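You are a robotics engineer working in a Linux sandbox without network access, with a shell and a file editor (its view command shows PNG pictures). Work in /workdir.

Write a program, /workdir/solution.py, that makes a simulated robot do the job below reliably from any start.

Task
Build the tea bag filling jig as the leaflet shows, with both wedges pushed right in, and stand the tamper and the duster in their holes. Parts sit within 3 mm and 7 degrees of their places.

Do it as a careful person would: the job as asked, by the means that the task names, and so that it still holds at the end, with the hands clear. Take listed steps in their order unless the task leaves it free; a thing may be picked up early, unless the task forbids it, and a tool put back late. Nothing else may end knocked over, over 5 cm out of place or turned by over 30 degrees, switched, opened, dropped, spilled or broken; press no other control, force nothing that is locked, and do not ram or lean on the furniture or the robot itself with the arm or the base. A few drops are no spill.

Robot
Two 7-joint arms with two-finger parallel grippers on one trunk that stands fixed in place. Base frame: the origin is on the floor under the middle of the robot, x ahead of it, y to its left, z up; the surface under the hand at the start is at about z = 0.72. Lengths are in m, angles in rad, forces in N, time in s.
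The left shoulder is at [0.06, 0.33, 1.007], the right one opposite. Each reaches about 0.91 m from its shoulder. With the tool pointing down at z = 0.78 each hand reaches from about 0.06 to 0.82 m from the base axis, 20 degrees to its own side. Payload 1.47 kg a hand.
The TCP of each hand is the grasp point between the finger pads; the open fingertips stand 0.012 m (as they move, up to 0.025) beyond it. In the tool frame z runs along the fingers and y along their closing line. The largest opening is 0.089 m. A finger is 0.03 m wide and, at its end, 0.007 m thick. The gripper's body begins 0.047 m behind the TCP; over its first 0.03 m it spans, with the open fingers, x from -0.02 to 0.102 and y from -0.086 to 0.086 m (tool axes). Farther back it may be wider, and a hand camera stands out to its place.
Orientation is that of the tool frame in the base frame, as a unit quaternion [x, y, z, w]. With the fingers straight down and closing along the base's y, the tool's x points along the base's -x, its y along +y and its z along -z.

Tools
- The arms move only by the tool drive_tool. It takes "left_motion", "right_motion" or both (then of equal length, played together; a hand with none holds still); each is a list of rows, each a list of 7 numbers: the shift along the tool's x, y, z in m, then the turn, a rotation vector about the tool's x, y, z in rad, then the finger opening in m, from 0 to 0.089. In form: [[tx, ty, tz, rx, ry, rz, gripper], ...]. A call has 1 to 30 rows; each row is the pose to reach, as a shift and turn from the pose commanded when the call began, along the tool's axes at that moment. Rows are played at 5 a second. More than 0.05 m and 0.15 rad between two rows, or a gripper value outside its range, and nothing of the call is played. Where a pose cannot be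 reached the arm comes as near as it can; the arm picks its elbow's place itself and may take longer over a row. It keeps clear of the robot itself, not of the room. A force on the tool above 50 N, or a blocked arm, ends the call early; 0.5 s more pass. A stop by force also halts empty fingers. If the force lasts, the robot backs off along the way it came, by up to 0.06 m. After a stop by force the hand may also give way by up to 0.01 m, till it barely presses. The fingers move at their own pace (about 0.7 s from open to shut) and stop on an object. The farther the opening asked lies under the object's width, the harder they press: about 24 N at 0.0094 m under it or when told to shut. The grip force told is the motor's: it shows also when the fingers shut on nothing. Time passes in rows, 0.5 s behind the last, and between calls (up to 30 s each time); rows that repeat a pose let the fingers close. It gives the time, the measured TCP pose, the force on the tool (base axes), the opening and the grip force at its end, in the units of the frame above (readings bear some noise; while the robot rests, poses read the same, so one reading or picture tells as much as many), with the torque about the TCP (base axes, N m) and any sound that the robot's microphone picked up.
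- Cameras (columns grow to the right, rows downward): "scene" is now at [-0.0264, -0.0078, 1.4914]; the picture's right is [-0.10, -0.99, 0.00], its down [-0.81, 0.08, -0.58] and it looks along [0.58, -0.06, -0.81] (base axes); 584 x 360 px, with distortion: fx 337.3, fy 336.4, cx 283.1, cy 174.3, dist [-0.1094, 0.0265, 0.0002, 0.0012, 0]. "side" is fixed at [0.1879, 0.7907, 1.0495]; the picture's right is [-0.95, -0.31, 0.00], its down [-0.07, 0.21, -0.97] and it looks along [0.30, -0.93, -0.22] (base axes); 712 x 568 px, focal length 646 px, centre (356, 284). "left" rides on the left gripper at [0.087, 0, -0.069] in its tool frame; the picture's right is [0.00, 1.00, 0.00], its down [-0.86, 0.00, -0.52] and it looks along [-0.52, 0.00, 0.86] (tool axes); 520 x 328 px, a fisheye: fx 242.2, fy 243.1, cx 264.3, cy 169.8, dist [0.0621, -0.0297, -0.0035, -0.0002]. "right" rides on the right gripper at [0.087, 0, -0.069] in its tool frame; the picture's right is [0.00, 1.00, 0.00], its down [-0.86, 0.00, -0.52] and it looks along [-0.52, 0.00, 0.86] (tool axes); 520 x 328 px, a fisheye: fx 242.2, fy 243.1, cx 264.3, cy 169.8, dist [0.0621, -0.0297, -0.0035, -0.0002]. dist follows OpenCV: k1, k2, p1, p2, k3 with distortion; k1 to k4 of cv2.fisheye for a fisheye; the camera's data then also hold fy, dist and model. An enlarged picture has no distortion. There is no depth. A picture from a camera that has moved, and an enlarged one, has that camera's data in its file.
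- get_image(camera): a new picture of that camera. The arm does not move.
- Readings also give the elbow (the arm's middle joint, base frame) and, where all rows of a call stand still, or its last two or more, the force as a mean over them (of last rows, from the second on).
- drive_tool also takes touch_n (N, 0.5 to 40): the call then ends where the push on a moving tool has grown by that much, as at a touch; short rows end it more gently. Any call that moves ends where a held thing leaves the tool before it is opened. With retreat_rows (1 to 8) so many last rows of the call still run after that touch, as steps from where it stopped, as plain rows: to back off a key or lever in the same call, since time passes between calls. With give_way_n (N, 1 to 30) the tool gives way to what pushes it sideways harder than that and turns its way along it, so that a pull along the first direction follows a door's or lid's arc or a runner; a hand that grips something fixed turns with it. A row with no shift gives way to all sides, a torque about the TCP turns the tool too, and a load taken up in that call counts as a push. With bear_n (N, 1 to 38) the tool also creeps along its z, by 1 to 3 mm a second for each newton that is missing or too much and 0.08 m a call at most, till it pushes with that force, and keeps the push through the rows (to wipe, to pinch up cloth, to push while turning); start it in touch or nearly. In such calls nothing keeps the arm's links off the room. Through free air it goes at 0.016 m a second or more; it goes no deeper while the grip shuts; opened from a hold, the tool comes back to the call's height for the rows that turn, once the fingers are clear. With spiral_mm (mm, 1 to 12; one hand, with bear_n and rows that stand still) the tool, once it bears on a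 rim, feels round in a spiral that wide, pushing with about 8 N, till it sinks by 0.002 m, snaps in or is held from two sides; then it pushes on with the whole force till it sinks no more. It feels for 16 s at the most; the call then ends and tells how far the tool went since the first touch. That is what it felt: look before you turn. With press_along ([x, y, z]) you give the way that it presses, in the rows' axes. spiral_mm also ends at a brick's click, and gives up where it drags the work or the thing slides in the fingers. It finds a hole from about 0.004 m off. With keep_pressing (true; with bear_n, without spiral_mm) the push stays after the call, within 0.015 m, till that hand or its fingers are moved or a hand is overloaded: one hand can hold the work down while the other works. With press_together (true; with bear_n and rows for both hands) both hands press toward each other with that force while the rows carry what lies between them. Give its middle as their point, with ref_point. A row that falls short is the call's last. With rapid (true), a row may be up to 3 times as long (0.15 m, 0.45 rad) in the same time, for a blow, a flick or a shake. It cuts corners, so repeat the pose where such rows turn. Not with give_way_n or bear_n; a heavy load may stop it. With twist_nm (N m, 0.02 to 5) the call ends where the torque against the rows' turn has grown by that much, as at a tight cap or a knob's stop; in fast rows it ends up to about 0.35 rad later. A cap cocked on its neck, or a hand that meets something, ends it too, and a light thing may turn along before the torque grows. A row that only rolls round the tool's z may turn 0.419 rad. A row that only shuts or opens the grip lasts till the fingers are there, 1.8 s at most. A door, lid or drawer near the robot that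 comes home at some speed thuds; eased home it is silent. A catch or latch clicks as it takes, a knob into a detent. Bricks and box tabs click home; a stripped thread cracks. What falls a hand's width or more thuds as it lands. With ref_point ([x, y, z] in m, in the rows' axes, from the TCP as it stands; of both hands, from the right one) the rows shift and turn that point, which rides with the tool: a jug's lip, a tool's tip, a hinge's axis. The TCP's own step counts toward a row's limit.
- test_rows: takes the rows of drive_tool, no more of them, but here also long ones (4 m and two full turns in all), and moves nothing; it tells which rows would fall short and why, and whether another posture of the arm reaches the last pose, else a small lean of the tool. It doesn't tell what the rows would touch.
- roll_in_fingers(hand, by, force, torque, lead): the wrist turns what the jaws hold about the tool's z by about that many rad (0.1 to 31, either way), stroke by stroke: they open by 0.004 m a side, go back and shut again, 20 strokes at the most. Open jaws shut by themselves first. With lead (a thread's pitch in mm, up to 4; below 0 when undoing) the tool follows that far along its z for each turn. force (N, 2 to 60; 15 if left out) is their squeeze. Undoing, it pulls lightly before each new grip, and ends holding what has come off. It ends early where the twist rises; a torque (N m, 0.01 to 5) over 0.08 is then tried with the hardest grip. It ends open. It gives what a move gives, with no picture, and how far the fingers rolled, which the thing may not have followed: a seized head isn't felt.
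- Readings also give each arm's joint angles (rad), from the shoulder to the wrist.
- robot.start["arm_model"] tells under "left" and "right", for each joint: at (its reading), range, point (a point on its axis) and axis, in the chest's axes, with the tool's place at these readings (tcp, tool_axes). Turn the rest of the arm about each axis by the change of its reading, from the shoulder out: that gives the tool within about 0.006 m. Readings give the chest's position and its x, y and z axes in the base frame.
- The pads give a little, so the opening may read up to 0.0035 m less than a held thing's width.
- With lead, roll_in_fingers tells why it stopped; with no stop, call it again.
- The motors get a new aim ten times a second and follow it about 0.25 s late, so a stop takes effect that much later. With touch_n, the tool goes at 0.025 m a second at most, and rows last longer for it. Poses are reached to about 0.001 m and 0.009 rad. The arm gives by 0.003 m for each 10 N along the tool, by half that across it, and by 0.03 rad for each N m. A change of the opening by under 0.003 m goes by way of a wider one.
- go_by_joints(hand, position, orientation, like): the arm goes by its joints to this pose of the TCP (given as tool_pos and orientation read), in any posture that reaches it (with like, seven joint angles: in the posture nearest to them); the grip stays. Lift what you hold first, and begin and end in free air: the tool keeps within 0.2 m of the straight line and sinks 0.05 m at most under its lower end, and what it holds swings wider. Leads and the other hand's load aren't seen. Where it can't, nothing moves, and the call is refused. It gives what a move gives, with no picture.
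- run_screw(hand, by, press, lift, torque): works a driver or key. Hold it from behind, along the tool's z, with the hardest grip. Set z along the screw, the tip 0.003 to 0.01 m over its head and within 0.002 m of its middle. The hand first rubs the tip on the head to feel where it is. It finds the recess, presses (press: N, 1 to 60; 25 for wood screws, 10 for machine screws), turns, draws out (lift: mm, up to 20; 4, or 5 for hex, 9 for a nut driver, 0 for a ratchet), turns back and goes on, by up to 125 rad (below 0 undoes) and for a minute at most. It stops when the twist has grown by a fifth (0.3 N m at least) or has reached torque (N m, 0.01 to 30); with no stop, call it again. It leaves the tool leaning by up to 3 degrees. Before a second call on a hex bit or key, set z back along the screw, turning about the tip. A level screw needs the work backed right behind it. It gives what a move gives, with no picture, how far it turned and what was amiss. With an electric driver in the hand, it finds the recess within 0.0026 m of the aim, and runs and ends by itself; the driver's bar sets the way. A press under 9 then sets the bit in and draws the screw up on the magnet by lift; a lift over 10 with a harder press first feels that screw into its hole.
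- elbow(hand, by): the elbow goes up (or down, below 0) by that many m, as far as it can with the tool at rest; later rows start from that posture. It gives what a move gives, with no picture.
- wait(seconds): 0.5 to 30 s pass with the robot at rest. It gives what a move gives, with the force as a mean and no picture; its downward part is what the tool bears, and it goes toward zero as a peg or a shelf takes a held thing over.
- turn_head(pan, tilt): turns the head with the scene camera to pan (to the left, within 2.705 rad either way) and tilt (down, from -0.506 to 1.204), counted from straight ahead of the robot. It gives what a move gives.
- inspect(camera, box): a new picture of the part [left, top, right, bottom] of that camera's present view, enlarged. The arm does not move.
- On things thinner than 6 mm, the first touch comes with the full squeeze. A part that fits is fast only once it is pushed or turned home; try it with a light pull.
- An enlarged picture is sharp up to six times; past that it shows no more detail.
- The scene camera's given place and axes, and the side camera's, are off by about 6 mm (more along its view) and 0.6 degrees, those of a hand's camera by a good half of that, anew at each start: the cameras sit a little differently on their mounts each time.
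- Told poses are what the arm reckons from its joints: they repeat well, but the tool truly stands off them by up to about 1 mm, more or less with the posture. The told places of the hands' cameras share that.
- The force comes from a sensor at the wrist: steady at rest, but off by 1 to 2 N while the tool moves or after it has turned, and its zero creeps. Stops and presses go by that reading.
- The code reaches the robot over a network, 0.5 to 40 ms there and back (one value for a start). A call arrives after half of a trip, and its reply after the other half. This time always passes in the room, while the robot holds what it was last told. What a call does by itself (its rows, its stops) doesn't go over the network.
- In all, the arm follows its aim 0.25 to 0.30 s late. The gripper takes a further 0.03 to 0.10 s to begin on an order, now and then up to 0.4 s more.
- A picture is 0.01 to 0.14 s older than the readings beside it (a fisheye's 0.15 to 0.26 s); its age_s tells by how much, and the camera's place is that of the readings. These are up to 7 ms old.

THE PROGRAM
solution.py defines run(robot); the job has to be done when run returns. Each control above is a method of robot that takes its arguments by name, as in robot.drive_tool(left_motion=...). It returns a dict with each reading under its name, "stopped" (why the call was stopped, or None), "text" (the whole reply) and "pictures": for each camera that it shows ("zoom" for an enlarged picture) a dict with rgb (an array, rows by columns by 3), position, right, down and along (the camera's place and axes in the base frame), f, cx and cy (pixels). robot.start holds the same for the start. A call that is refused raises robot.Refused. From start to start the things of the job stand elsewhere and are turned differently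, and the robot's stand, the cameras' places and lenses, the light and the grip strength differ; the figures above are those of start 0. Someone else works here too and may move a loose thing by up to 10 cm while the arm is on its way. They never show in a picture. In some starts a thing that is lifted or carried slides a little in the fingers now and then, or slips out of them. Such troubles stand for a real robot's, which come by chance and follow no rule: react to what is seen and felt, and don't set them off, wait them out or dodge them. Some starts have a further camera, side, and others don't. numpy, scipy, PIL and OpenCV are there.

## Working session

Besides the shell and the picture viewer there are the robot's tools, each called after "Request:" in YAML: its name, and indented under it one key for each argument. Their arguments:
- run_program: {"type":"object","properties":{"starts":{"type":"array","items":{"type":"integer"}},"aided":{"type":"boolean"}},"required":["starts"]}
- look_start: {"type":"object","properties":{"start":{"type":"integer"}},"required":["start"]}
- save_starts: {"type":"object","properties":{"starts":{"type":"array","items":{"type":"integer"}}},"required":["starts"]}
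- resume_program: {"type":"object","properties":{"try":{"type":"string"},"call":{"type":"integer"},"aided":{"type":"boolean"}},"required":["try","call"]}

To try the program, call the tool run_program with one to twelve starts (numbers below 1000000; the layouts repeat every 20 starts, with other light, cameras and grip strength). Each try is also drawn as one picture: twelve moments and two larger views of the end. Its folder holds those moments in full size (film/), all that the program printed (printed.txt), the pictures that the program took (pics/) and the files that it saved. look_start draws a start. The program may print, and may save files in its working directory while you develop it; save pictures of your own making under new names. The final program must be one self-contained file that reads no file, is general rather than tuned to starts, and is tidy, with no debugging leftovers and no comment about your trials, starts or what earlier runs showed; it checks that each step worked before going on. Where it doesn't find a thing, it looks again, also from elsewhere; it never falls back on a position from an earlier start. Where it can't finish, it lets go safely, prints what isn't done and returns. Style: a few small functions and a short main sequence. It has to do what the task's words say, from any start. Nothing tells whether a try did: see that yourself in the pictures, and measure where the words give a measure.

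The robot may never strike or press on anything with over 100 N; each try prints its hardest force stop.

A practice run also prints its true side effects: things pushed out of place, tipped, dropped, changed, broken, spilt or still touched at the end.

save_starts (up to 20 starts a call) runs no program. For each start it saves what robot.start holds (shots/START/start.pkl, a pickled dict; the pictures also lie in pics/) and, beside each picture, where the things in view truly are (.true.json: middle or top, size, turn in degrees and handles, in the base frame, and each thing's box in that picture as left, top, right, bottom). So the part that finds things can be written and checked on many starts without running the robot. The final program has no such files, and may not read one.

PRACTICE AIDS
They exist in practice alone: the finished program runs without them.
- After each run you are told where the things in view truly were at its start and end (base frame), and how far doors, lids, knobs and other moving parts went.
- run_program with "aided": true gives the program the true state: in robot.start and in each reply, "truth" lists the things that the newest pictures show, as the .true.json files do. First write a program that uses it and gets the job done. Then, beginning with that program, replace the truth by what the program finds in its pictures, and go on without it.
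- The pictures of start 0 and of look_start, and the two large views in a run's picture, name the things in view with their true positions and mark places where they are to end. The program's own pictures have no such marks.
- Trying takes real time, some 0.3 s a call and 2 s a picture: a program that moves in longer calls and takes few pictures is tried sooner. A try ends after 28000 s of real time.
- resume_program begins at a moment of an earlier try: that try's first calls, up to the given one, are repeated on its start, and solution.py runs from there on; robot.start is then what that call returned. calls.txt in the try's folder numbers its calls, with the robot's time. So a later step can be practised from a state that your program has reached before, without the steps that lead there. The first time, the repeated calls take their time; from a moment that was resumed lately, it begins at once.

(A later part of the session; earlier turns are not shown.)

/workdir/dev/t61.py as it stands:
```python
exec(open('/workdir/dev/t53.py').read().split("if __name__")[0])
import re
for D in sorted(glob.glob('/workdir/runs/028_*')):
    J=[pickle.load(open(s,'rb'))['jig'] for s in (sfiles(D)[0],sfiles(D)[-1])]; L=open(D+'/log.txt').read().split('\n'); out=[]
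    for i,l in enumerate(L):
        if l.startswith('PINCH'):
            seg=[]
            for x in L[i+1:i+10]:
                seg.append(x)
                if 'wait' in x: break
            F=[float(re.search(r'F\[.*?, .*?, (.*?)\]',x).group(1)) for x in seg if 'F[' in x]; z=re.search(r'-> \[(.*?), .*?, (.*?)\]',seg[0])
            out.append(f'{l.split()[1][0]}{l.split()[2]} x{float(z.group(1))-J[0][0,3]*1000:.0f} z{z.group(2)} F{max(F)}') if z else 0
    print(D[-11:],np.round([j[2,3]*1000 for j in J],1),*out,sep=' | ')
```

Request:
run_program:
  starts: [104,105,106,107,108,109,110,111]

```text
start 104: the program ran to its end; ended at 888 s after 568 calls; force stops 0; side effects: none; picture: runs/029_start104/film.png
truly, at the start (base frame, m): jig base middle [0.54, -0.165, 0.732], turned -90.0 degrees; bag holder middle [0.364, -0.487, 0.757], turned -31.0 degrees; bag holder middle [0.4, -0.404, 0.757], turned 148.0 degrees; bag holder middle [0.334, -0.394, 0.757], turned -82.0 degrees; bag holder middle [0.365, -0.568, 0.757], turned 101.0 degrees; upright middle [0.484, -0.52, 0.783], turned -2.0 degrees; upright middle [0.486, -0.582, 0.783], turned -179.0 degrees; funnel bar middle [0.376, -0.169, 0.726], turned -98.0 degrees; locking wedge middle [0.401, 0.167, 0.729], turned -160.0 degrees; locking wedge middle [0.352, 0.229, 0.729], turned -120.0 degrees; leaf funnel middle [0.487, 0.186, 0.761], turned -88.0 degrees; leaf funnel middle [0.561, 0.226, 0.757], turned -135.0 degrees; leaf funnel middle [0.411, 0.077, 0.757], turned 147.0 degrees; leaf funnel middle [0.507, 0.046, 0.757], turned -163.0 degrees; leaf tamper middle [0.557, -0.489, 0.771], turned -94.0 degrees; leaf duster middle [0.554, -0.544, 0.772], turned -94.0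 degrees
truly, at the end (base frame, m): jig base middle [0.54, -0.165, 0.732], turned -90.0 degrees; bag holder middle [0.56, -0.134, 0.765], turned 90.0 degrees; bag holder middle [0.56, -0.258, 0.765], turned 90.0 degrees; bag holder middle [0.56, -0.072, 0.765], turned -89.0 degrees; bag holder middle [0.56, -0.196, 0.765], turned 90.0 degrees; upright middle [0.56, -0.305, 0.791], turned 90.0 degrees; upright middle [0.56, -0.025, 0.791], turned -90.0 degrees; funnel bar middle [0.56, -0.165, 0.83], turned -90.0 degrees; locking wedge middle [0.56, -0.019, 0.845], turned 90.0 degrees; locking wedge middle [0.56, -0.311, 0.845], turned -90.0 degrees; leaf funnel middle [0.56, -0.072, 0.83], turned -105.0 degrees; leaf funnel middle [0.56, -0.134, 0.83], turned -163.0 degrees; leaf funnel middle [0.56, -0.196, 0.83], turned 116.0 degrees; leaf funnel middle [0.559, -0.258, 0.83], turned 168.0 degrees; leaf tamper middle [0.505, -0.115, 0.775], turned -44.0 degrees; leaf duster middle [0.505, -0.215, 0.776], turned -59.0 degrees
Setback: the right hand was stopped on its way (stopped in row 5 (right hand): the held thing left the tool; the commanded pose is now the measured one).
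Setback: the left hand was stopped on its way (stopped in row 7 (left hand): the held thing left the tool; the commanded pose is now the measured one).
The jig is built.

start 105: the program ran to its end; ended at 735 s after 487 calls; force stops 0; side effects: none; picture: runs/029_start105/film.png
truly, at the start (base frame, m): jig base middle [0.64, -0.115, 0.732], turned -90.0 degrees; bag holder middle [0.448, -0.252, 0.757], turned -16.0 degrees; bag holder middle [0.441, -0.343, 0.757], turned -88.0 degrees; bag holder middle [0.53, -0.5, 0.757], turned -173.0 degrees; bag holder middle [0.515, -0.388, 0.757], turned 170.0 degrees; upright middle [0.458, -0.097, 0.783], turned -135.0 degrees; upright middle [0.448, -0.187, 0.783], turned -53.0 degrees; funnel bar middle [0.537, -0.138, 0.726], turned -90.0 degrees; locking wedge middle [0.453, 0.111, 0.729], turned 32.0 degrees; locking wedge middle [0.449, 0.166, 0.729], turned -62.0 degrees; leaf funnel middle [0.459, 0.281, 0.757], turned -43.0 degrees; leaf funnel middle [0.556, 0.276, 0.757], turned -66.0 degrees; leaf funnel middle [0.563, 0.163, 0.761], turned -93.0 degrees; leaf funnel middle [0.662, 0.127, 0.757], turned -152.0 degrees; leaf tamper middle [0.636, -0.435, 0.771], turned -107.0 degrees; leaf duster middle [0.62, -0.488, 0.772], turned -107.0 degrees
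truly, at the end (base frame, m): jig base middle [0.64, -0.115, 0.732], turned -90.0 degrees; bag holder middle [0.661, -0.021, 0.765], turned -90.0 degrees; bag holder middle [0.66, -0.208, 0.765], turned -90.0 degrees; bag holder middle [0.66, -0.146, 0.765], turned -90.0 degrees; bag holder middle [0.661, -0.083, 0.765], turned -90.0 degrees; upright middle [0.66, 0.025, 0.791], turned -90.0 degrees; upright middle [0.66, -0.255, 0.791], turned -90.0 degrees; funnel bar middle [0.661, -0.115, 0.83], turned -90.0 degrees; locking wedge middle [0.661, 0.031, 0.845], turned 89.0 degrees; locking wedge middle [0.661, -0.261, 0.845], turned -90.0 degrees; leaf funnel middle [0.661, -0.021, 0.83], turned -43.0 degrees; leaf funnel middle [0.661, -0.083, 0.83], turned -66.0 degrees; leaf funnel middle [0.661, -0.208, 0.83], turned -93.0 degrees; leaf funnel middle [0.661, -0.145, 0.83], turned -151.0 degrees; leaf tamper middle [0.605, -0.065, 0.775], turned -72.0 degrees; leaf duster middle [0.606, -0.165, 0.776], turned -74.0 degrees
The jig is built.

start 106: the program ran to its end; ended at 763 s after 504 calls; force stops 0; side effects: none; picture: runs/029_start106/film.png
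truly, at the start (base frame, m): jig base middle [0.64, -0.015, 0.732], turned -90.0 degrees; bag holder middle [0.504, -0.247, 0.757], turned -107.0 degrees; bag holder middle [0.503, -0.411, 0.757], turned 58.0 degrees; bag holder middle [0.426, -0.351, 0.757], turned -93.0 degrees; bag holder middle [0.443, -0.206, 0.757], turned -79.0 degrees; upright middle [0.519, -0.325, 0.783], turned -49.0 degrees; upright middle [0.581, -0.386, 0.783], turned 114.0 degrees; funnel bar middle [0.533, -0.019, 0.726], turned -93.0 degrees; locking wedge middle [0.432, 0.142, 0.729], turned 70.0 degrees; locking wedge middle [0.442, 0.355, 0.729], turned 98.0 degrees; leaf funnel middle [0.575, 0.353, 0.761], turned -86.0 degrees; leaf funnel middle [0.5, 0.214, 0.757], turned -120.0 degrees; leaf funnel middle [0.445, 0.016, 0.757], turned 144.0 degrees; leaf funnel middle [0.664, 0.275, 0.761], turned -86.0 degrees; leaf tamper middle [0.664, -0.341, 0.771], turned -97.0 degrees; leaf duster middle [0.657, -0.396, 0.772], turned -97.0 degrees
truly, at the end (base frame, m): jig base middle [0.64, -0.015, 0.732], turned -90.0 degrees; bag holder middle [0.661, -0.045, 0.765], turned -90.0 degrees; bag holder middle [0.66, 0.078, 0.765], turned -90.0 degrees; bag holder middle [0.66, 0.016, 0.765], turned -90.0 degrees; bag holder middle [0.66, -0.108, 0.765], turned -90.0 degrees; upright middle [0.66, 0.125, 0.791], turned 90.0 degrees; upright middle [0.66, -0.155, 0.791], turned 90.0 degrees; funnel bar middle [0.66, -0.015, 0.83], turned -90.0 degrees; locking wedge middle [0.66, -0.161, 0.845], turned -90.0 degrees; locking wedge middle [0.66, 0.131, 0.845], turned 90.0 degrees; leaf funnel middle [0.66, 0.078, 0.83], turned -105.0 degrees; leaf funnel middle [0.66, 0.016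, 0.83], turned -135.0 degrees; leaf funnel middle [0.659, -0.108, 0.83], turned 115.0 degrees; leaf funnel middle [0.66, -0.045, 0.83], turned -104.0 degrees; leaf tamper middle [0.605, 0.035, 0.775], turned -60.0 degrees; leaf duster middle [0.606, -0.065, 0.776], turned -61.0 degrees
The jig is built.

start 107: the program ran to its end; ended at 874 s after 565 calls; force stops 0; side effects: none; picture: runs/029_start107/film.png
truly, at the start (base frame, m): jig base middle [0.59, -0.015, 0.732], turned -90.0 degrees; bag holder middle [0.413, -0.084, 0.757], turned -134.0 degrees; bag holder middle [0.437, -0.387, 0.757], turned -133.0 degrees; bag holder middle [0.486, -0.266, 0.757], turned -83.0 degrees; bag holder middle [0.395, -0.233, 0.757], turned -10.0 degrees; upright middle [0.549, -0.252, 0.783], turned -14.0 degrees; upright middle [0.619, -0.271, 0.787], turned -88.0 degrees; funnel bar middle [0.488, -0.037, 0.726], turned -90.0 degrees; locking wedge middle [0.407, 0.225, 0.729], turned -139.0 degrees; locking wedge middle [0.371, 0.285, 0.729], turned -133.0 degrees; leaf funnel middle [0.448, 0.322, 0.757], turned 17.0 degrees; leaf funnel middle [0.609, 0.313, 0.761], turned -91.0 degrees; leaf funnel middle [0.557, 0.201, 0.757], turned -102.0 degrees; leaf funnel middle [0.489, 0.405, 0.757], turned 153.0 degrees; leaf tamper middle [0.621, -0.326, 0.771], turned -88.0 degrees; leaf duster middle [0.623, -0.381, 0.772], turned -88.0 degrees
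truly, at the end (base frame, m): jig base middle [0.59, -0.015, 0.732], turned -90.0 degrees; bag holder middle [0.61, -0.046, 0.765], turned -90.0 degrees; bag holder middle [0.61, -0.108, 0.765], turned -90.0 degrees; bag holder middle [0.61, 0.078, 0.765], turned -90.0 degrees; bag holder middle [0.61, 0.016, 0.765], turned 89.0 degrees; upright middle [0.61, 0.125, 0.791], turned 90.0 degrees; upright middle [0.61, -0.155, 0.791], turned -90.0 degrees; funnel bar middle [0.61, -0.015, 0.83], turned -90.0 degrees; locking wedge middle [0.611, -0.162, 0.845], turned -90.0 degrees; locking wedge middle [0.61, 0.131, 0.845], turned 90.0 degrees; leaf funnel middle [0.61, 0.016, 0.83], turned -12.0 degrees; leaf funnel middle [0.611, -0.109, 0.83], turned -134.0 degrees; leaf funnel middle [0.611, 0.078, 0.83], turned -119.0 degrees; leaf funnel middle [0.611, -0.046, 0.83], turned 110.0 degrees; leaf tamper middle [0.556, 0.035, 0.775], turned -43.0 degrees; leaf duster middle [0.556, -0.065, 0.776], turned -46.0 degrees
Setback: the right hand was stopped on its way (stopped (right hand): the held thing left the tool; the commanded pose is now the measured one).
The jig is built.

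start 108: the program ran to its end; ended at 765 s after 498 calls; force stops 0; side effects: none; picture: runs/029_start108/film.png
truly, at the start (base frame, m): jig base middle [0.59, -0.115, 0.732], turned -90.0 degrees; bag holder middle [0.393, -0.483, 0.757], turned 76.0 degrees; bag holder middle [0.475, -0.351, 0.757], turned -97.0 degrees; bag holder middle [0.547, -0.359, 0.757], turned 153.0 degrees; bag holder middle [0.474, -0.503, 0.757], turned 10.0 degrees; upright middle [0.548, -0.531, 0.783], turned -89.0 degrees; upright middle [0.41, -0.267, 0.783], turned 129.0 degrees; funnel bar middle [0.482, -0.091, 0.726], turned -89.0 degrees; locking wedge middle [0.382, 0.078, 0.729], turned -22.0 degrees; locking wedge middle [0.407, 0.179, 0.729], turned 63.0 degrees; leaf funnel middle [0.517, 0.275, 0.757], turned -21.0 degrees; leaf funnel middle [0.488, 0.185, 0.757], turned 8.0 degrees; leaf funnel middle [0.39, -0.015, 0.757], turned -40.0 degrees; leaf funnel middle [0.596, 0.097, 0.757], turned 69.0 degrees; leaf tamper middle [0.632, -0.445, 0.771], turned -90.0 degrees; leaf duster middle [0.632, -0.5, 0.772], turned -90.0 degrees
truly, at the end (base frame, m): jig base middle [0.59, -0.115, 0.732], turned -90.0 degrees; bag holder middle [0.61, -0.146, 0.765], turned 91.0 degrees; bag holder middle [0.61, -0.022, 0.765], turned -90.0 degrees; bag holder middle [0.611, -0.084, 0.765], turned -90.0 degrees; bag holder middle [0.61, -0.208, 0.765], turned 90.0 degrees; upright middle [0.61, 0.025, 0.791], turned 90.0 degrees; upright middle [0.61, -0.255, 0.791], turned 90.0 degrees; funnel bar middle [0.61, -0.115, 0.83], turned -90.0 degrees; locking wedge middle [0.61, -0.261, 0.845], turned -90.0 degrees; locking wedge middle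 [0.611, 0.03, 0.845], turned 90.0 degrees; leaf funnel middle [0.61, -0.022, 0.83], turned -51.0 degrees; leaf funnel middle [0.609, -0.146, 0.83], turned -25.0 degrees; leaf funnel middle [0.61, -0.208, 0.83], turned -69.0 degrees; leaf funnel middle [0.61, -0.084, 0.83], turned 63.0 degrees; leaf tamper middle [0.556, -0.064, 0.775], turned -35.0 degrees; leaf duster middle [0.555, -0.165, 0.776], turned -60.0 degrees
The jig is built.

start 109: the program ran to its end; ended at 881 s after 564 calls; force stops 0; side effects: none; picture: runs/029_start109/film.png
truly, at the start (base frame, m): jig base middle [0.69, -0.165, 0.732], turned -90.0 degrees; bag holder middle [0.492, -0.385, 0.757], turned -106.0 degrees; bag holder middle [0.512, -0.501, 0.757], turned -92.0 degrees; bag holder middle [0.513, -0.24, 0.757], turned -100.0 degrees; bag holder middle [0.595, -0.398, 0.757], turned -1.0 degrees; upright middle [0.634, -0.529, 0.783], turned -39.0 degrees; upright middle [0.571, -0.492, 0.783], turned -4.0 degrees; funnel bar middle [0.585, -0.165, 0.726], turned -88.0 degrees; locking wedge middle [0.52, 0.071, 0.729], turned 36.0 degrees; locking wedge middle [0.5, 0.227, 0.729], turned -47.0 degrees; leaf funnel middle [0.618, 0.243, 0.757], turned -132.0 degrees; leaf funnel middle [0.721, 0.234, 0.757], turned 144.0 degrees; leaf funnel middle [0.494, -0.098, 0.757], turned 168.0 degrees; leaf funnel middle [0.551, 0.148, 0.757], turned -179.0 degrees; leaf tamper middle [0.732, -0.495, 0.771], turned -90.0 degrees; leaf duster middle [0.732, -0.55, 0.772], turned -90.0 degrees
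truly, at the end (base frame, m): jig base middle [0.69, -0.165, 0.732], turned -90.0 degrees; bag holder middle [0.709, -0.258, 0.765], turned -90.0 degrees; bag holder middle [0.71, -0.072, 0.765], turned -90.0 degrees; bag holder middle [0.71, -0.197, 0.765], turned -90.0 degrees; bag holder middle [0.71, -0.134, 0.765], turned -90.0 degrees; upright middle [0.71, -0.025, 0.791], turned 90.0 degrees; upright middle [0.71, -0.305, 0.791], turned 90.0 degrees; funnel bar middle [0.71, -0.165, 0.83], turned -90.0 degrees; locking wedge middle [0.711, -0.019, 0.845], turned 90.0 degrees; locking wedge middle [0.711, -0.311, 0.845], turned -90.0 degrees; leaf funnel middle [0.71, -0.071, 0.83], turned -133.0 degrees; leaf funnel middle [0.711, -0.133, 0.83], turned 144.0 degrees; leaf funnel middle [0.711, -0.258, 0.83], turned 152.0 degrees; leaf funnel middle [0.71, -0.195, 0.83], turned 37.0 degrees; leaf tamper middle [0.656, -0.115, 0.775], turned -48.0 degrees; leaf duster middle [0.655, -0.216, 0.776], turned -59.0 degrees
Setback: the right hand was stopped on its way (stopped in row 3 (right hand): the held thing left the tool; the commanded pose is now the measured one).
The jig is built.

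start 110: the program ran to its end; ended at 790 s after 518 calls; force stops 0; side effects: none; picture: runs/029_start110/film.png
truly, at the start (base frame, m): jig base middle [0.64, -0.015, 0.732], turned -90.0 degrees; bag holder middle [0.538, -0.335, 0.757], turned 60.0 degrees; bag holder middle [0.442, -0.128, 0.757], turned -61.0 degrees; bag holder middle [0.454, -0.397, 0.757], turned -72.0 degrees; bag holder middle [0.526, -0.418, 0.757], turned 21.0 degrees; upright middle [0.518, -0.221, 0.783], turned 80.0 degrees; upright middle [0.572, -0.238, 0.783], turned 3.0 degrees; funnel bar middle [0.529, 0.008, 0.726], turned -93.0 degrees; locking wedge middle [0.495, 0.316, 0.729], turned -49.0 degrees; locking wedge middle [0.498, 0.392, 0.729], turned -39.0 degrees; leaf funnel middle [0.579, 0.379, 0.757], turned 123.0 degrees; leaf funnel middle [0.675, 0.389, 0.757], turned 23.0 degrees; leaf funnel middle [0.553, 0.25, 0.757], turned 95.0 degrees; leaf funnel middle [0.419, 0.338, 0.757], turned -151.0 degrees; leaf tamper middle [0.66, -0.352, 0.771], turned -96.0 degrees; leaf duster middle [0.655, -0.407, 0.772], turned -96.0 degrees
truly, at the end (base frame, m): jig base middle [0.64, -0.015, 0.732], turned -90.0 degrees; bag holder middle [0.66, -0.108, 0.765], turned 90.0 degrees; bag holder middle [0.66, -0.046, 0.765], turned -90.0 degrees; bag holder middle [0.66, 0.016, 0.765], turned -90.0 degrees; bag holder middle [0.66, 0.078, 0.765], turned -90.0 degrees; upright middle [0.66, -0.155, 0.791], turned 90.0 degrees; upright middle [0.66, 0.125, 0.791], turned 90.0 degrees; funnel bar middle [0.66, -0.015, 0.83], turned -90.0 degrees; locking wedge middle [0.661, 0.131, 0.845], turned 90.0 degrees; locking wedge middle [0.66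, -0.161, 0.845], turned -90.0 degrees; leaf funnel middle [0.661, -0.046, 0.83], turned 79.0 degrees; leaf funnel middle [0.661, -0.109, 0.83], turned -7.0 degrees; leaf funnel middle [0.661, 0.016, 0.83], turned 80.0 degrees; leaf funnel middle [0.661, 0.078, 0.83], turned 178.0 degrees; leaf tamper middle [0.605, 0.035, 0.775], turned -45.0 degrees; leaf duster middle [0.606, -0.066, 0.776], turned -60.0 degrees
The jig is built.

start 111: the program ran to its end; ended at 761 s after 493 calls; force stops 0; side effects: none; picture: runs/029_start111/film.png
truly, at the start (base frame, m): jig base middle [0.59, -0.165, 0.732], turned -90.0 degrees; bag holder middle [0.47, -0.391, 0.757], turned -116.0 degrees; bag holder middle [0.396, -0.367, 0.757], turned -123.0 degrees; bag holder middle [0.399, -0.518, 0.757], turned -32.0 degrees; bag holder middle [0.517, -0.54, 0.757], turned -134.0 degrees; upright middle [0.513, -0.474, 0.783], turned 62.0 degrees; upright middle [0.485, -0.598, 0.783], turned -85.0 degrees; funnel bar middle [0.425, -0.136, 0.726], turned 100.0 degrees; locking wedge middle [0.387, 0.169, 0.729], turned -47.0 degrees; locking wedge middle [0.394, 0.111, 0.729], turned -75.0 degrees; leaf funnel middle [0.614, 0.273, 0.757], turned -120.0 degrees; leaf funnel middle [0.607, 0.177, 0.761], turned -90.0 degrees; leaf funnel middle [0.617, 0.047, 0.757], turned 50.0 degrees; leaf funnel middle [0.516, 0.249, 0.757], turned 103.0 degrees; leaf tamper middle [0.608, -0.523, 0.771], turned -90.0 degrees; leaf duster middle [0.608, -0.578, 0.772], turned -90.0 degrees
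truly, at the end (base frame, m): jig base middle [0.59, -0.165, 0.732], turned -90.0 degrees; bag holder middle [0.61, -0.258, 0.765], turned -90.0 degrees; bag holder middle [0.611, -0.196, 0.765], turned -90.0 degrees; bag holder middle [0.61, -0.072, 0.765], turned 90.0 degrees; bag holder middle [0.61, -0.134, 0.765], turned -90.0 degrees; upright middle [0.61, -0.305, 0.791], turned 90.0 degrees; upright middle [0.61, -0.025, 0.791], turned 90.0 degrees; funnel bar middle [0.61, -0.165, 0.83], turned 90.0 degrees; locking wedge middle [0.611, -0.018, 0.845], turned 90.0 degrees; locking wedge middle [0.611, -0.311, 0.845], turned -90.0 degrees; leaf funnel middle [0.61, -0.133, 0.83], turned -135.0 degrees; leaf funnel middle [0.61, -0.195, 0.83], turned -60.0 degrees; leaf funnel middle [0.61, -0.071, 0.83], turned 39.0 degrees; leaf funnel middle [0.611, -0.258, 0.83], turned 133.0 degrees; leaf tamper middle [0.556, -0.115, 0.775], turned -46.0 degrees; leaf duster middle [0.556, -0.215, 0.776], turned -46.0 degrees
The jig is built.
```

```bash
cd /workdir; grep -c CAUGHT runs/029_*/log.txt | tr '\n' ' '; sed -i "s/028_/029_/" dev/t61.py; python dev/t61.py 2>&1 | cut -c1-200; cat src/b_vision.py
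```

```text
runs/029_start104/log.txt:0 runs/029_start105/log.txt:0 runs/029_start106/log.txt:1 runs/029_start107/log.txt:0 runs/029_start108/log.txt:0 runs/029_start109/log.txt:0 runs/029_start110/log.txt:1 runs/029_start111/log.txt:0 29_start104 | [721.5 721.6] | r12.5 x20 z870.6 F0.3 | r16.7 x21 z868.6 F0.2
29_start105 | [720.7 720.7] | r15.4 x19 z869.1 F0.1 | r11.8 x16 z871.2 F0.8
29_start106 | [718.3 718.3] | r13.8 x19 z868.6 F0.1 | l12.8 x16 z867.8 F0.5
29_start107 | [720.8 720.7] | r11.4 x20 z871.6 F0.7 | l13.4 x16 z869.9 F0.4
29_start108 | [719.5 719.5] | r15.3 x20 z868.4 F2.9 | r16.1 x19 z868.6 F0.8
29_start109 | [721.1 721.3] | r12.4 x20 z870.1 F0.5 | r13.0 x12 z870.7 F0.2
29_start110 | [721. 721.] | r11.9 x18 z869.1 F2.1 | l13.4 x16 z870.9 F0.5
29_start111 | [721.3 721.3] | r12.5 x20 z870.7 F0.5 | r13.0 x20 z870.0 F0.4


# ---------------------------------------------------------------- matching shapes to pictures

class View:
    """An enlarged (undistorted) picture, its camera's pose, and a mask of where the robot is not in the way."""

    def __init__(self, picture, mount):
        self.told = np.eye(4)
        self.told[:3] = np.column_stack([picture[key] for key in ("right", "down", "along", "position")])
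        self.told[:3, :3] = Rotation.from_matrix(self.told[:3, :3]).as_matrix()
        self.pose = self.told @ mount
        self.f, self.centre = picture["f"], np.array([picture["cx"], picture["cy"]]) - 0.5
        self.rgb, self.size = picture["rgb"], np.array(picture["rgb"].shape[1::-1])
        self.free, self.filtered = np.ones(self.size[::-1], bool), {}
        tints = np.log((self.smooth[::4, ::4, 0] + 6) / (self.smooth[::4, ::4, 2] + 6))
        self.cast = np.clip(np.percentile(tints, 30), -0.25, 0.25)

    @property
    def smooth(self):
        if "smooth" not in self.filtered:
            self.filtered["smooth"] = cv2.GaussianBlur(self.rgb.astype(np.float32), (0, 0), 0.8)
        return self.filtered["smooth"]

    def rays(self, pose, step):
        """A grid of pixels, and the directions in which a camera at the pose sees them."""
        cells = np.stack(np.meshgrid(*(np.arange(step // 2, n, step) for n in self.size)), axis=-1)
        return cells, unit(np.c_[cells.reshape(-1, 2) - self.centre, np.full(cells.size // 2, self.f)]) @ pose[:3, :3].T

    def mask(self, hands, balls):
        """Leave out what the hands' shapes and the balls round the arms' links hide."""
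        cells, rays = self.rays(self.told, 4)
        eye = self.told[:3, 3]
        along = np.maximum(rays @ (balls - eye).T, 0)
        covered = np.any(np.sum((balls - eye) ** 2, axis=1) - along ** 2 < LINK_RADIUS ** 2, axis=1)
        covered |= hidden(hands, eye + 1.5 * rays, eye, 0.99)
        covered = cv2.dilate(covered.reshape(cells.shape[:2]).astype(np.uint8), np.ones((3, 3)))
        self.free = cv2.resize(covered, self.size.tolist(), interpolation=cv2.INTER_NEAREST) == 0
        return self

    def project(self, points):
        local = (points - self.pose[:3, 3]) @ self.pose[:3, :3]
        return self.f * local[..., :2] / np.maximum(local[..., 2:], 0.01) + self.centre

    def inside(self, pixels, border=3):
        kept = np.clip(pixels, border, self.size - 1 - border)
        return np.all(kept == pixels, axis=-1) & self.free[kept[..., 1].astype(int), kept[..., 0].astype(int)]

    def scale(self, point):
        """Pixels per metre at the point."""
        return self.f / max((point - self.pose[:3, 3]) @ self.pose[:3, 2], 0.05)

    def field(self, blur):
        """The direction of the picture's edges as a doubled angle, about 1 long on a clear edge."""
        if blur not in self.filtered:
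            image = cv2.GaussianBlur(np.sqrt(self.rgb, dtype=np.float32), (0, 0), max(0.9, 0.6 * blur))
            gx, gy = (cv2.Sobel(image, cv2.CV_32F, *order, scale=1 / 8) for order in ((1, 0), (0, 1)))
            xx, yy, xy = (cv2.GaussianBlur(a.sum(axis=2), (0, 0), 0.7 * blur) for a in (gx * gx, gy * gy, gx * gy))
            faint = (0.13 / max(1.0, 0.6 * blur)) ** 2
            self.filtered[blur] = np.dstack([xx - yy, 2 * xy]) / (xx + yy + faint)[..., None]
        return self.filtered[blur]

    def shows(self, points, blockers):
        return self.inside(self.project(points)) & ~hidden(blockers, points, self.pose[:3, 3])

    def visible(self, shape, pose, blockers=()):
        """Indices of the shape's edge points that this view shows."""
        index = np.flatnonzero(shape.shown(carry(inverse(pose), self.pose[:3, 3])))
        return index[self.shows(carry(pose, shape.points[index]), [(shape, pose), *blockers])]

    def trace(self, points, tangents):
        """Pixels of edge points, the edges' normals there, and how far they are foreshortened."""
        pixels = self.project(points)
        along = self.project(points + tangents * MM) - pixels
        return pixels, unit(along[..., ::-1] * (1, -1)), np.linalg.norm(along, axis=-1)


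def lookup(image, pixels):
    flat = pixels.reshape(-1, 2).astype(np.float32)
    grid = np.resize(flat, (len(flat) // 1000 + 1, 1000, 2))
    values = cv2.remap(image, grid, None, cv2.INTER_LINEAR, borderMode=cv2.BORDER_REPLICATE)
    return values.reshape(grid.shape[0] * 1000, -1)[:len(flat)].reshape(*pixels.shape[:-1], -1)


def agreement(view, points, tangents, blur):
    """How well the picture's edges run along the given ones, and the weight of each point."""
    pixels, normals, stretch = view.trace(points, tangents)
    field = lookup(view.field(blur), pixels)
    nx, ny = normals[..., 0], normals[..., 1]
    return field[..., 0] * (nx * nx - ny * ny) + field[..., 1] * 2 * nx * ny, stretch * view.inside(pixels)


def scores(shape, poses, views, slack, thin=1):
    """For many poses at once: how well the shape's edges match the views, within about the slack."""
    total, seen = np.zeros(len(poses)), np.zeros(len(poses))
    middles = carry(poses, shape.middle[None])[:, 0]
    chosen = np.arange(0, len(shape.points), thin * max(1, int(slack / MM / 1.5)))
    for view in views:
        pixels, scale = view.project(middles), view.scale(middles.mean(axis=0))
        near = np.flatnonzero(np.all(np.abs(pixels - view.size / 2) < view.size / 2 + shape.radius * scale, axis=1))
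        for batch in np.array_split(near, len(near) // 1000 + 1) if len(near) else ():
            turns, places = poses[batch, :3, :3], poses[batch, :3, 3]
            which, index = np.nonzero(shape.shown(np.einsum("nij,ni->nj", turns, view.pose[:3, 3] - places), chosen))
            points, tangents = (np.einsum("nij,nj->ni", turns[which], a[chosen[index]])
                                for a in (shape.points, shape.tangents))
            match, weight = agreement(view, points + places[which], tangents, max(1, round(0.6 * slack * scale)))
            weight = weight * shape.lengths[chosen[index]]
            count, inside, length, fitting = (np.bincount(which, w, len(batch)) + 1e-12
                                              for w in (None, weight > 0, weight, weight * match))
            total[batch] += inside / count * fitting / length * (inside > 0.5)
            seen[batch] += inside / count
    return total / np.maximum(seen, 0.8)


def shortlist(shape, poses, views, slack):
    """The more promising poses, with their scores."""
    if len(poses) > 1500:
        poses = poses[np.argsort(-scores(shape, poses, views, slack, thin=5))[:1500]]
    return poses, scores(shape, poses, views, slack) if len(poses) else np.zeros(0)


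def warmth(views, points):
    """How much redder than blue the points look in each view, against the view's palest parts; nan if unseen."""
    found = []
    for view in views:
        pixels = view.project(points)
        colour = lookup(view.smooth, pixels) + 6
        found.append(np.where(view.inside(pixels), np.log(colour[..., 0] / colour[..., 2]) - view.cast, np.nan))
    return np.array(found)


def edge_offsets(view, pixels, normals, reach):
    """How far along each normal the nearest clear edge lies (pixels), and how clear it is."""
    steps = np.arange(-np.ceil(2 * reach) - 3, np.ceil(2 * reach) + 4) / 2
    line = pixels[:, None] + steps[:, None] * normals[:, None]
    along = (normals[:, ::-1] * (1, -1))[:, None]
    profile = sum(lookup(view.smooth, line + k * along) for k in (-1.2, 0, 1.2)) / 3
    slope = np.linalg.norm(profile[:, 2:] - profile[:, :-2], axis=2) / np.sqrt(profile[:, 1:-1].mean(axis=2) + 10)
    before, middle, after = slope[:, :-2], slope[:, 1:-1], slope[:, 2:]
    clear = np.where((middle >= before) & (middle > after), middle ** 2 / (middle ** 2 + 0.5 ** 2), 0)
    best = np.argmax(clear * middle ** 0.3 * np.exp(-(steps[2:-2] / reach) ** 2), axis=1)
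    before, middle, after, clear = (a[np.arange(len(best)), best] for a in (before, middle, after, clear))
    fraction = np.clip((before - after) / (2 * np.minimum(before - 2 * middle + after, -1e-9)), -0.5, 0.5)
    return steps[2:-2][best] + fraction / 2, clear


@dataclass
class Match:
    pose: np.ndarray
    quality: float          # share of the visible edges that the pictures bear out
    seen: float             # share of the outline that is in view


def spread_of(shifts, turns):
    """A spread from three shifts in mm and three turns in degrees."""
    return np.r_[np.array(shifts) * MM, np.array(turns) * DEG]


def fit(shape, guess, views, spread, blockers=(), reach=3 * MM, axes=None, prior=None):
    """Draw a pose onto the edges of the views.

    spread gives how far the shape may lie from the prior (the guess, if there is none): three shifts
    and three turns, along and about the given axes (by default the base frame's, at the shape's origin).
    """
    prior = guess if prior is None else prior
    axes = frame(prior[:3, 3]) if axes is None else axes
    local = inverse(axes) @ prior

    def posed(change):
        return axes @ frame(change[:3], change[3:]) @ local

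    first = inverse(axes) @ guess @ inverse(local)
    change, stiffness = np.r_[first[:3, 3], turn_of(first)], np.diag(1 / np.square(spread))
    for round_, width in enumerate(reach * np.array([1, 0.8, 0.6, 0.45, 0.3, 0.2, 0.12, 0.1, 0.1])):
        pose, nudged = posed(change), [posed(change + 1e-5 * e) for e in np.eye(6)]
        if round_ % 4 == 0:
            indices = [view.visible(shape, pose, blockers) for view in views]
        normal, pull, found, length = stiffness.copy(), -stiffness @ change, 0.0, 1e-9
        for view, index in zip(views, indices):
            if len(index) < 5:
                continue
            points, tangents = shape.edges(pose, index)
            pixels, normals, stretch = view.trace(points, tangents)
            window = max(1.5, width * view.scale(points.mean(axis=0)))
            offsets, clear = edge_offsets(view, pixels, normals, window)
            slopes = np.column_stack([np.sum((view.project(carry(p, shape.points[index])) - pixels) * normals, axis=1)
                                      for p in nudged]) / 1e-5
            span = stretch * shape.lengths[index] / MM
            weight = span * clear / (1 + (2.5 * offsets / window) ** 2) ** 2 / 8
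            normal += slopes.T * weight @ slopes
            pull += slopes.T @ (weight * offsets)
            found += np.sum(span * np.minimum(1, 2 * clear) * (np.abs(offsets) < 0.75 * window))
            length += span.sum()
        change = change + np.linalg.solve(normal, pull)
    pose = posed(change)
    seen = [shape.lengths[index].sum() / shape.lengths[shape.shown(carry(inverse(pose), view.pose[:3, 3]))].sum()
            for view, index in zip(views, indices)]
    return Match(pose, found / length, max(seen))


def grid_round(pose, axes, spread, radius, most):
    """At most so many poses that cover twice the spread round a pose (the first of them), and their spacing."""
    for step in 1.5 * MM * 1.15 ** np.arange(40):
        steps = step * np.repeat((1, 1 / radius), 3)
        counts = (2 * np.array(spread) / steps).astype(int)
        if np.prod(2 * counts + 1) <= most:
            break
    grid = steps * list(product(*(sorted(range(-count, count + 1), key=abs) for count in counts)))
    changes = poses_of(Rotation.from_rotvec(grid[:, 3:]).as_matrix(), grid[:, :3])
    return axes @ changes @ inverse(axes) @ pose, step


def search(shape, guess, views, spread, blockers=(), axes=None, most=1500):
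    """Like fit, but it also starts from the most promising poses round the guess, and takes the best."""
    axes = frame(carry(guess, shape.middle)) if axes is None else axes
    poses, step = grid_round(guess, axes, spread, shape.radius, most)
    box = block(*np.c_[shape.low, shape.high])
    marks, boxes, matches, index = scores(shape, poses, views, step), carry(poses, box), [], 0
    while len(matches) < 5 and marks[index] > -1:
        matches.append(fit(shape, poses[index], views, spread, blockers, max(2 * MM, 1.3 * step), axes, guess))
        for pose in (poses[index], matches[-1].pose):
            marks[np.abs(boxes - carry(pose, box)).max(axis=(1, 2)) < 0.9 * step] = -1
        index = marks.argmax()
    return max(matches, key=lambda match: match.quality + 0.02 * (match is matches[0]))
```

```bash
cd /workdir; cat src/c_arm.py src/d_plan.py
```

```text
# ---------------------------------------------------------------- the arms' joints

LINK_RADIUS = 0.05


class Joints:
    """Kinematics of one arm, for many postures at once; solutions leave the third joint as it is."""

    def __init__(self, model, chest):
        self.points, self.axes = np.array(model["point"]) + chest, unit(np.array(model["axis"]))
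        self.zero, self.limits = np.array(model["at"]), np.array(model["range"])
        self.tool = np.eye(4)
        self.tool[:3] = np.column_stack([*model["tool_axes"], np.array(model["tcp"]) + chest])
        self.side = np.sign(self.points[0, 1])

    def forward(self, angles):
        """Tool poses, and the points and directions of the joints' axes."""
        pose, points, axes = np.tile(np.eye(4), (len(angles), 1, 1)), [], []
        for point, axis, turn in zip(self.points, self.axes, (angles - self.zero).T):
            points.append(pose[:, :3, :3] @ point + pose[:, :3, 3])
            axes.append(pose[:, :3, :3] @ axis)
            turns = Rotation.from_rotvec(turn[:, None] * axis).as_matrix()
            pose = pose @ poses_of(turns, point - turns @ point)
        return pose @ self.tool, np.stack(points, 1), np.stack(axes, 1)

    def seeds(self, poses):
        """Rough angles for the poses, with the elbow upright."""
        angles = np.tile([0, 0, 0, 1.6, 0, 1.4, 0.0], (len(poses), 1))
        out = poses[:, :3, 3] - 0.2 * poses[:, :3, 2] - self.points[0]
        angles[:, 0] = -self.side * np.arctan2(out[:, 1], out[:, 0])
        now, _, axes = self.forward(angles)
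        angles[:, 6] = np.arctan2(np.sum(np.cross(now[:, :3, 1], poses[:, :3, 1]) * axes[:, 6], axis=1),
                                  np.sum(now[:, :3, 1] * poses[:, :3, 1], axis=1))
        return angles

    def solve(self, poses, seed=None, leeway=0):
        """Joint angles for the poses, and how awkward each is: infinite where it is out of easy reach.

        The joints may go by the leeway beyond the ranges in which they work with ease.
        """
        angles, free = self.seeds(poses) if seed is None else np.tile(seed, (len(poses), 1)), [0, 1, 3, 4, 5, 6]
        for _ in range(22):
            now, points, axes = self.forward(angles)
            error = np.c_[poses[:, :3, 3] - now[:, :3, 3], 0.3 * turn_of(poses @ inverse(now))]
            slopes = np.concatenate([np.cross(axes, now[:, None, :3, 3] - points), 0.3 * axes], axis=2)[:, free]
            step = np.linalg.solve(slopes @ slopes.transpose(0, 2, 1) + 2e-4 * np.eye(6), slopes @ error[..., None])
            angles[:, free] += step[..., 0] * np.minimum(1, 0.35 / (np.abs(step).max(axis=1) + 1e-9))
        angles[:, 6] = (angles[:, 6] + np.pi) % (2 * np.pi) - np.pi
        room = np.minimum(angles - self.limits[:, 0], self.limits[:, 1] - angles)
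        slack = np.c_[room[:, 6] - 0.15, room[:, 3] - 0.1, angles[:, 3] - 0.75, angles[:, 5] - 0.2,
                      1.9 - np.abs(angles[:, 4])]
        reached = (np.linalg.norm(error, axis=1) < 2 * MM) & (slack.min(axis=1) > -leeway)
        awkward = np.sum(np.maximum(0, 1 - slack / 0.4) ** 2, axis=1) + 2 * np.maximum(0, angles[:, 0] - 0.6)
        return angles, np.where(reached, awkward, np.inf)

    def balls(self, angles):
        """Centres of balls of radius LINK_RADIUS that cover the links."""
        _, points, axes = self.forward(angles)
        shoulder, elbow, wrist, flange = (points[:, k] for k in (1, 3, 4, 6))
        bend = wrist + axes[:, 4] * np.sum((elbow - wrist) * axes[:, 4], axis=1, keepdims=True)
        centres = [a + (b - a) * t for a, b in ((shoulder, elbow), (bend, wrist)) for t in np.linspace(0.1, 1, 6)]
        above = axes[:, 6] * np.sum((wrist - flange) * axes[:, 6], axis=1, keepdims=True)
        centres += [elbow + 0.085 * self.side * axes[:, 3], bend + 0.04 * self.side * axes[:, 3],
                    wrist - 0.05 * self.side * axes[:, 5], flange + 0.6 * above, flange + 1.1 * above]
        return np.stack(centres, 1)


# ---------------------------------------------------------------- room for the hand

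@dataclass(eq=False)
class Thing:
    kind: str
    pose: np.ndarray

    @property
    def body(self):
        return SHAPES[self.kind], self.pose

    @property
    def middle(self):
        return carry(self.pose, SHAPES[self.kind].middle)


TABLE_Z = 0.72
TABLE_X, TABLE_Y = (-250, 85), (-460, 440)                 # the working area round the base, in mm
SURROUNDINGS = Shape([block((-900, 600), (-585, -485), (-100, 900)),                       # the wall
                      np.vstack([block((85, 270), (-455, -20), (0,)), block((232, 270), (-455, -20), (275,))]),
                      np.vstack([block((90, 270), (5, 435), (0,)), block((120, 270), (5, 435), (273,))])], step=6)
UNSURVEYED = Shape([block(TABLE_X, TABLE_Y, (0, 150))], step=20)
PARKED = {side: Shape([block((-200, 370), (side * 265, side * 530), (960, 1500))], step=20) for side in (-1, 1)}


def clearance(shape, pose, bodies, limit):
    """The least gap between a shape and the bodies, up to the limit."""
    for other, place in bodies:
        into = inverse(place) @ pose
        middle = carry(into, shape.middle)
        if np.linalg.norm(middle - np.clip(middle, other.low, other.high)) < shape.radius + limit:
            limit = other.gaps(carry(into, shape.skin), limit).min()
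            limit = shape.gaps(carry(inverse(into), other.skin), limit).min()
    return limit


def least_gaps(points, bodies, limit):
    """For each set of points, the least gap to the bodies, up to the limit."""
    low, high = points.reshape(-1, 3).min(axis=0), points.reshape(-1, 3).max(axis=0)
    gaps = np.full(len(points), limit)
    for shape, pose in bodies:
        middle = carry(pose, shape.middle)
        if np.linalg.norm(middle - np.clip(middle, low, high)) < shape.radius + limit:
            gaps = np.minimum(gaps, shape.gaps(carry(inverse(pose), points), limit).min(axis=1))
    return gaps


def link_room(joints, angles, walls):
    """For each posture, the least gap between the arm's links and the walls."""
    return least_gaps(joints.balls(angles), walls, 0.05 + LINK_RADIUS) - LINK_RADIUS


def lowest(shape, pose):
    return carry(pose, shape.corners)[:, 2].min()


@dataclass(eq=False)
class Grip:
    tool: np.ndarray        # the tool's pose in the part's frame
    width: float
    cost: float

    def hand(self, slack):
        return hand_shape(round(min(self.width + slack, 0.089) / MM))


# For each part: the closing axis, the width, a point between the pads, how far the fingertips' corners go past
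# that point lengthwise and sideways (all in mm), and a cost that ranks the grips.
HOLDS = {
    "holder": [(Y, 34, (0, 0, 38), 11, 16, 0), (Y, 34, (0, 0, 43), 7, 16, 0.4), (X, 50, (0, 0, 38), 11, 15, 0.3),
               (X, 50, (0, 0, 43), 7, 15, 0.7), (Y, 34, (0, 0, 25), 5, 8, 1.5), (X, 50, (0, 0, 25), 5, 6, 1.5)],
    "upright": [(X, 14, (0, 0, 104), 14, 16, 0), (X, 14, (0, 0, 116), 10, 16, 0.4), (Y, 26, (0, 0, 113), 12, 16, 0.2),
                (Y, 40, (0, 0, 86), 10, 16, 0.3), (Y, 40, (0, 0, 72), 20, 5, 1), (Y, 40, (0, 0, 45), 20, 5, 1.5),
                (X, 14, (0, 0, 45), 20, 12, 1.5)],
    "bar": [(Y, 54, (x, 0, 6), 4, 16, abs(x) / 25) for x in (*range(-45, 46, 15), -170, -120, 120, 170)],
    "wedge": [(across, 18, (10.5, 0, 9), 6.5, 6.5, abs(across[2])) for across in (Y, -Y, Z, -Z)]
             + [(across, 39, (0, 0, 9), 8, 6.3, 1) for across in (X, -X)],
    "funnel": [(Y, 52, (0, 0, 69), 14, 16, 0), (Y, 16, (0, 0, 22), 14, 8, 1.5)],
    "tamper": [(Y, 22, (0, 0, 83), 12, 16, 0), (Y, 22, (0, 0, 83), 22, 8.5, 0.7), (Y, 14, (0, 0, 42), 16, 6, 1.5)],
    "duster": [(Y, 20, (0, 0, 72), 12, 16, 0), (Y, 18, (0, 0, 40), 16, 6.5, 0.7)],
}
# The parts in the leaflet's order, and how far each goes into its seat.
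DEPTHS = {"holder": 16 * MM, "upright": 16 * MM, "bar": 32 * MM, "wedge": 21 * MM, "funnel": COLLAR * MM,
          "tamper": 16 * MM, "duster": 16 * MM}
LIFTING_COST = 3                             # a grip that costs more is only good for sliding a part
SPINS = {"holder": 2, "upright": 2, "bar": 2, "wedge": 1, "funnel": 24, "tamper": 24, "duster": 24}


def contact(shape, grip):
    """How far up from near the fingertips both pads bear on the part."""
    pad = block(np.arange(-14, 15), (0,), np.arange(-38, -1)) * MM + Z * fingertip(grip.width)
    faces = [carry(grip.tool, pad + Y * side * (grip.width / 2 - 0.2 * MM)) for side in (-1, 1)]
    touching = pad[np.all(shape.gaps(np.array(faces), MM) < 0, axis=0)]
    return pad[:, 2].max() - touching[:, 2].min() if len(touching) > 15 else 0


@lru_cache(None)
def grips(kind):
    """All ways to hold a part: each hold with the fingers leaning about the closing axis."""
    found, shape = [], SHAPES[kind]
    for (across, width, point, deep, wide, cost), side in product(HOLDS[kind], (1, -1)):
        level, down = np.eye(4), -X if across[2] else -Z
        level[:3] = np.column_stack([np.cross(across, down), across, down, np.array(point) * MM])
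        for lean in np.arange(0, 181, 10) * DEG:
            cos, sin = np.cos(lean), np.sin(lean)
            tip = np.array([side * (wide - 16 * abs(cos)), 0, np.sign(cos) * (deep - 16 * sin)]) * MM
            grip = Grip(level @ frame(tip, Y * side * lean) @ frame(-Z * fingertip(width * MM)), width * MM, cost)
            room, bearing = clearance(grip.hand(8 * MM), grip.tool, [(shape, np.eye(4))], 0.01), contact(shape, grip)
            if room > 3 * MM and bearing > 2.5 * MM:
                found.append(replace(grip, cost=cost + 0.5 * max(0, 6 - bearing / MM)))
    return found


def spins(kind):
    """The turns about its own axis that leave a part looking the same."""
    return np.array([frame(turn=Z * 2 * np.pi * k / SPINS[kind]) for k in range(SPINS[kind])])


@dataclass
class Stance:
    """A hand's pose at a part, the part's matching pose, the spare opening of the fingers and the wrist's angle."""
    tool: np.ndarray
    part: np.ndarray
    slack: float
    wrist: float
    cost: float


class Site:
    """The stances that one hand can take at one pose of a part, worked out as they are asked for."""

    def __init__(self, joints, kind, pose, bodies, walls, table, fetching, partners):
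        self.joints, self.shape, self.bodies, self.walls = joints, SHAPES[kind], bodies + walls, walls
        hover = 0 if fetching else DEPTHS[kind] + 0.01
        self.rise, self.eye_height = (0.08, 0.07) if fetching else (hover + 0.04, hover)
        self.slacks, self.wanted = ((0.016, 0.009), 0.012) if fetching else ((0.006, 0.016), 0.006)
        dots = carry(shifted(pose, Z * hover), self.shape.dots)
        self.watched = dots[np.argsort(dots[:, 2])[::1 + len(dots) // 16]]
        self.parts, self.known = pose @ spins(kind), {}
        self.tools = np.array([self.parts @ grip.tool for grip in grips(kind)])
        lean = np.arccos(np.clip(-self.tools[..., 2, 2], -1, 1))
        tried = (lean < 66 * DEG) & (np.abs(self.tools[..., 2, 1]) < 0.7)
        if partners:
            tried &= np.any([np.isfinite(site.costs).any(axis=1, keepdims=True) for site in partners], axis=0)
        for index in np.flatnonzero(tried.any(axis=1)):
            corners = carry(self.tools[index], grips(kind)[index].hand(0).corners)
            tried[index] &= corners[..., 2].min(axis=1) > table + 1.4 * MM
        self.costs, self.angles = np.full(lean.shape, np.inf), np.zeros((*lean.shape, 7))
        if tried.any():
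            self.angles[tried], low = joints.solve(self.tools[tried])
            aside = pose[:3, 0] * hover * (kind == "wedge")
            above, high = joints.solve(shifted(self.tools[tried], Z * self.rise + aside))
            high[np.abs(above - self.angles[tried]).max(axis=1) > 1] = np.inf
            self.costs[tried] = 0.6 * low + 0.3 * high + (lean[tried] / (35 * DEG)) ** 2

    def best(self, index, grip, wrist=None):
        """The cheapest stance with a grip; turning the wrist away from the given angle costs extra."""
        best, costs = Stance(None, None, 0, 0, np.inf), self.costs[index]
        if wrist is not None:
            costs = costs + 5 * self.shape.radius * np.abs(self.angles[index, :, 6] - wrist)
        for k in np.argsort(costs):
            for extra, slack in enumerate(self.slacks):
                cost = costs[k] + 0.6 * extra
                if cost < best.cost:
                    if (index, k, slack) not in self.known:
                        self.known[index, k, slack] = self.crowding(grip.hand(slack), index, k)
                    cost += self.known[index, k, slack]
                if cost < best.cost:
                    best = Stance(self.tools[index, k], self.parts[k], slack, self.angles[index, k, 6], cost)
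        return best

    def crowding(self, hand, index, k):
        """A cost for how near the hand and the arm come to things on the way down, and for a poor view."""
        tool, part = self.tools[index, k], [(self.shape, self.parts[k])]
        room = min(self.wanted, link_room(self.joints, self.angles[index, k][None], self.walls)[0] - 5 * MM)
        for rise in np.array([0, 0.2, 0.45, 1]) * self.rise:
            room = clearance(hand, shifted(tool, Z * rise), self.bodies, room)
            if room < 0.2 * self.wanted or clearance(hand, shifted(tool, Z * rise), part, 2 * MM) < 2 * MM:
                return np.inf
        eye = (tool @ LENS)[:3, 3] + Z * self.eye_height
        near = [(shape, pose) for shape, pose in self.bodies
                if np.linalg.norm(carry(pose, shape.middle) - self.watched[-1]) < shape.radius + 0.1]
        grazing = max(0, 0.6 - unit(eye - self.watched[0])[2])
        return 4 * (1 - room / self.wanted) ** 2 + 4 * hidden(near, self.watched, eye).mean() ** 2 + 10 * grazing


def best_transfer(kind, source, target, lifting):
    """The cheapest grip that suits both sites: cost, grip and the two stances."""
    best = (np.inf, None, None, None)
    floor = np.array([grip.cost for grip in grips(kind)]) + source.costs.min(axis=1) + target.costs.min(axis=1)
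    for index in np.argsort(floor):
        if floor[index] >= best[0]:
            break
        grip = grips(kind)[index]
        if lifting and grip.cost > LIFTING_COST:
            continue
        down = target.best(index, grip)
        up = source.best(index, grip, down.wrist) if np.isfinite(down.cost) else down
        if grip.cost + up.cost + down.cost < best[0]:
            best = (grip.cost + up.cost + down.cost, grip, up, down)
    return best


@lru_cache(None)
def seats(kind):
    """Where the parts of a kind belong, in the base's frame."""
    bar_top, across = FLOOR + SHOULDER + BAR_THICK, Z * np.pi / 2
    places = {"holder": [((ROW_X, y, FLOOR), across) for y in POCKETS_Y],
              "upright": [((ROW_X, y, FLOOR), across) for y in POSTS_Y],
              "bar": [((ROW_X, 0, FLOOR + SHOULDER), across)],
              "wedge": [((ROW_X, y + np.sign(y) * 5.5, bar_top), np.sign(y) * across) for y in POSTS_Y],
              "funnel": [((ROW_X, y, bar_top - COLLAR), 0 * Z) for y in POCKETS_Y],
              **{tool: [((TOOL_X, y, FLOOR), 0 * Z)] for tool, y in TOOLS_Y.items()}}
    return [frame(np.array(place) * MM, turn) for place, turn in places.get(kind, ())]


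def sits(kind, pose, seat):
    """Whether a part is in its seat; a wedge counts once its tip has entered the tenon."""
    change, middle = inverse(seat) @ pose, SHAPES[kind].middle
    shift = carry(change, middle) - middle
    if kind == "wedge":
        shift[0] -= np.clip(shift[0], 0, 15 * MM)
    turn = np.abs(turn_of(change @ spins(kind))[:, 2]).min() * (SPINS[kind] <= 2)
    return np.linalg.norm(shift) < 3.5 * MM and change[2, 2] > np.cos(6 * DEG) and turn < 9 * DEG


# The ways in which a part can lie besides standing: the direction in the part that then points down.
FALLEN = {"holder": (X, Y, Z), "upright": (X, Y), "wedge": (X, Y, -Y, Z), "funnel": ((61, 0, -18), Z),
          "tamper": ((74, 0, -4),), "duster": (X,)}


@lru_cache(None)
def rests(kind):
    """The poses in which a part can rest on the plane z = 0, with its middle over the origin; standing first."""
    found = []
    for down in unit(np.array([-Z, *FALLEN.get(kind, ())])):
        pose = frame(turn=np.arccos(-down[2]) * (unit(np.cross(down, -Z)) if abs(down[2]) < 0.99 else Y))
        found.append(shifted(pose, -np.r_[carry(pose, SHAPES[kind].middle)[:2], lowest(SHAPES[kind], pose)]))
    return found


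def laid_flat(kind, pose, height):
    """The nearest pose in which a part rests on a level plane at this height."""
    turned, rest = max(product(pose @ spins(kind), rests(kind)), key=lambda pair: pair[0][2, :3] @ pair[1][2, :3])
    return frame([*carry(pose, SHAPES[kind].middle)[:2], height], Z * turn_of(turned @ inverse(rest))[2]) @ rest
```

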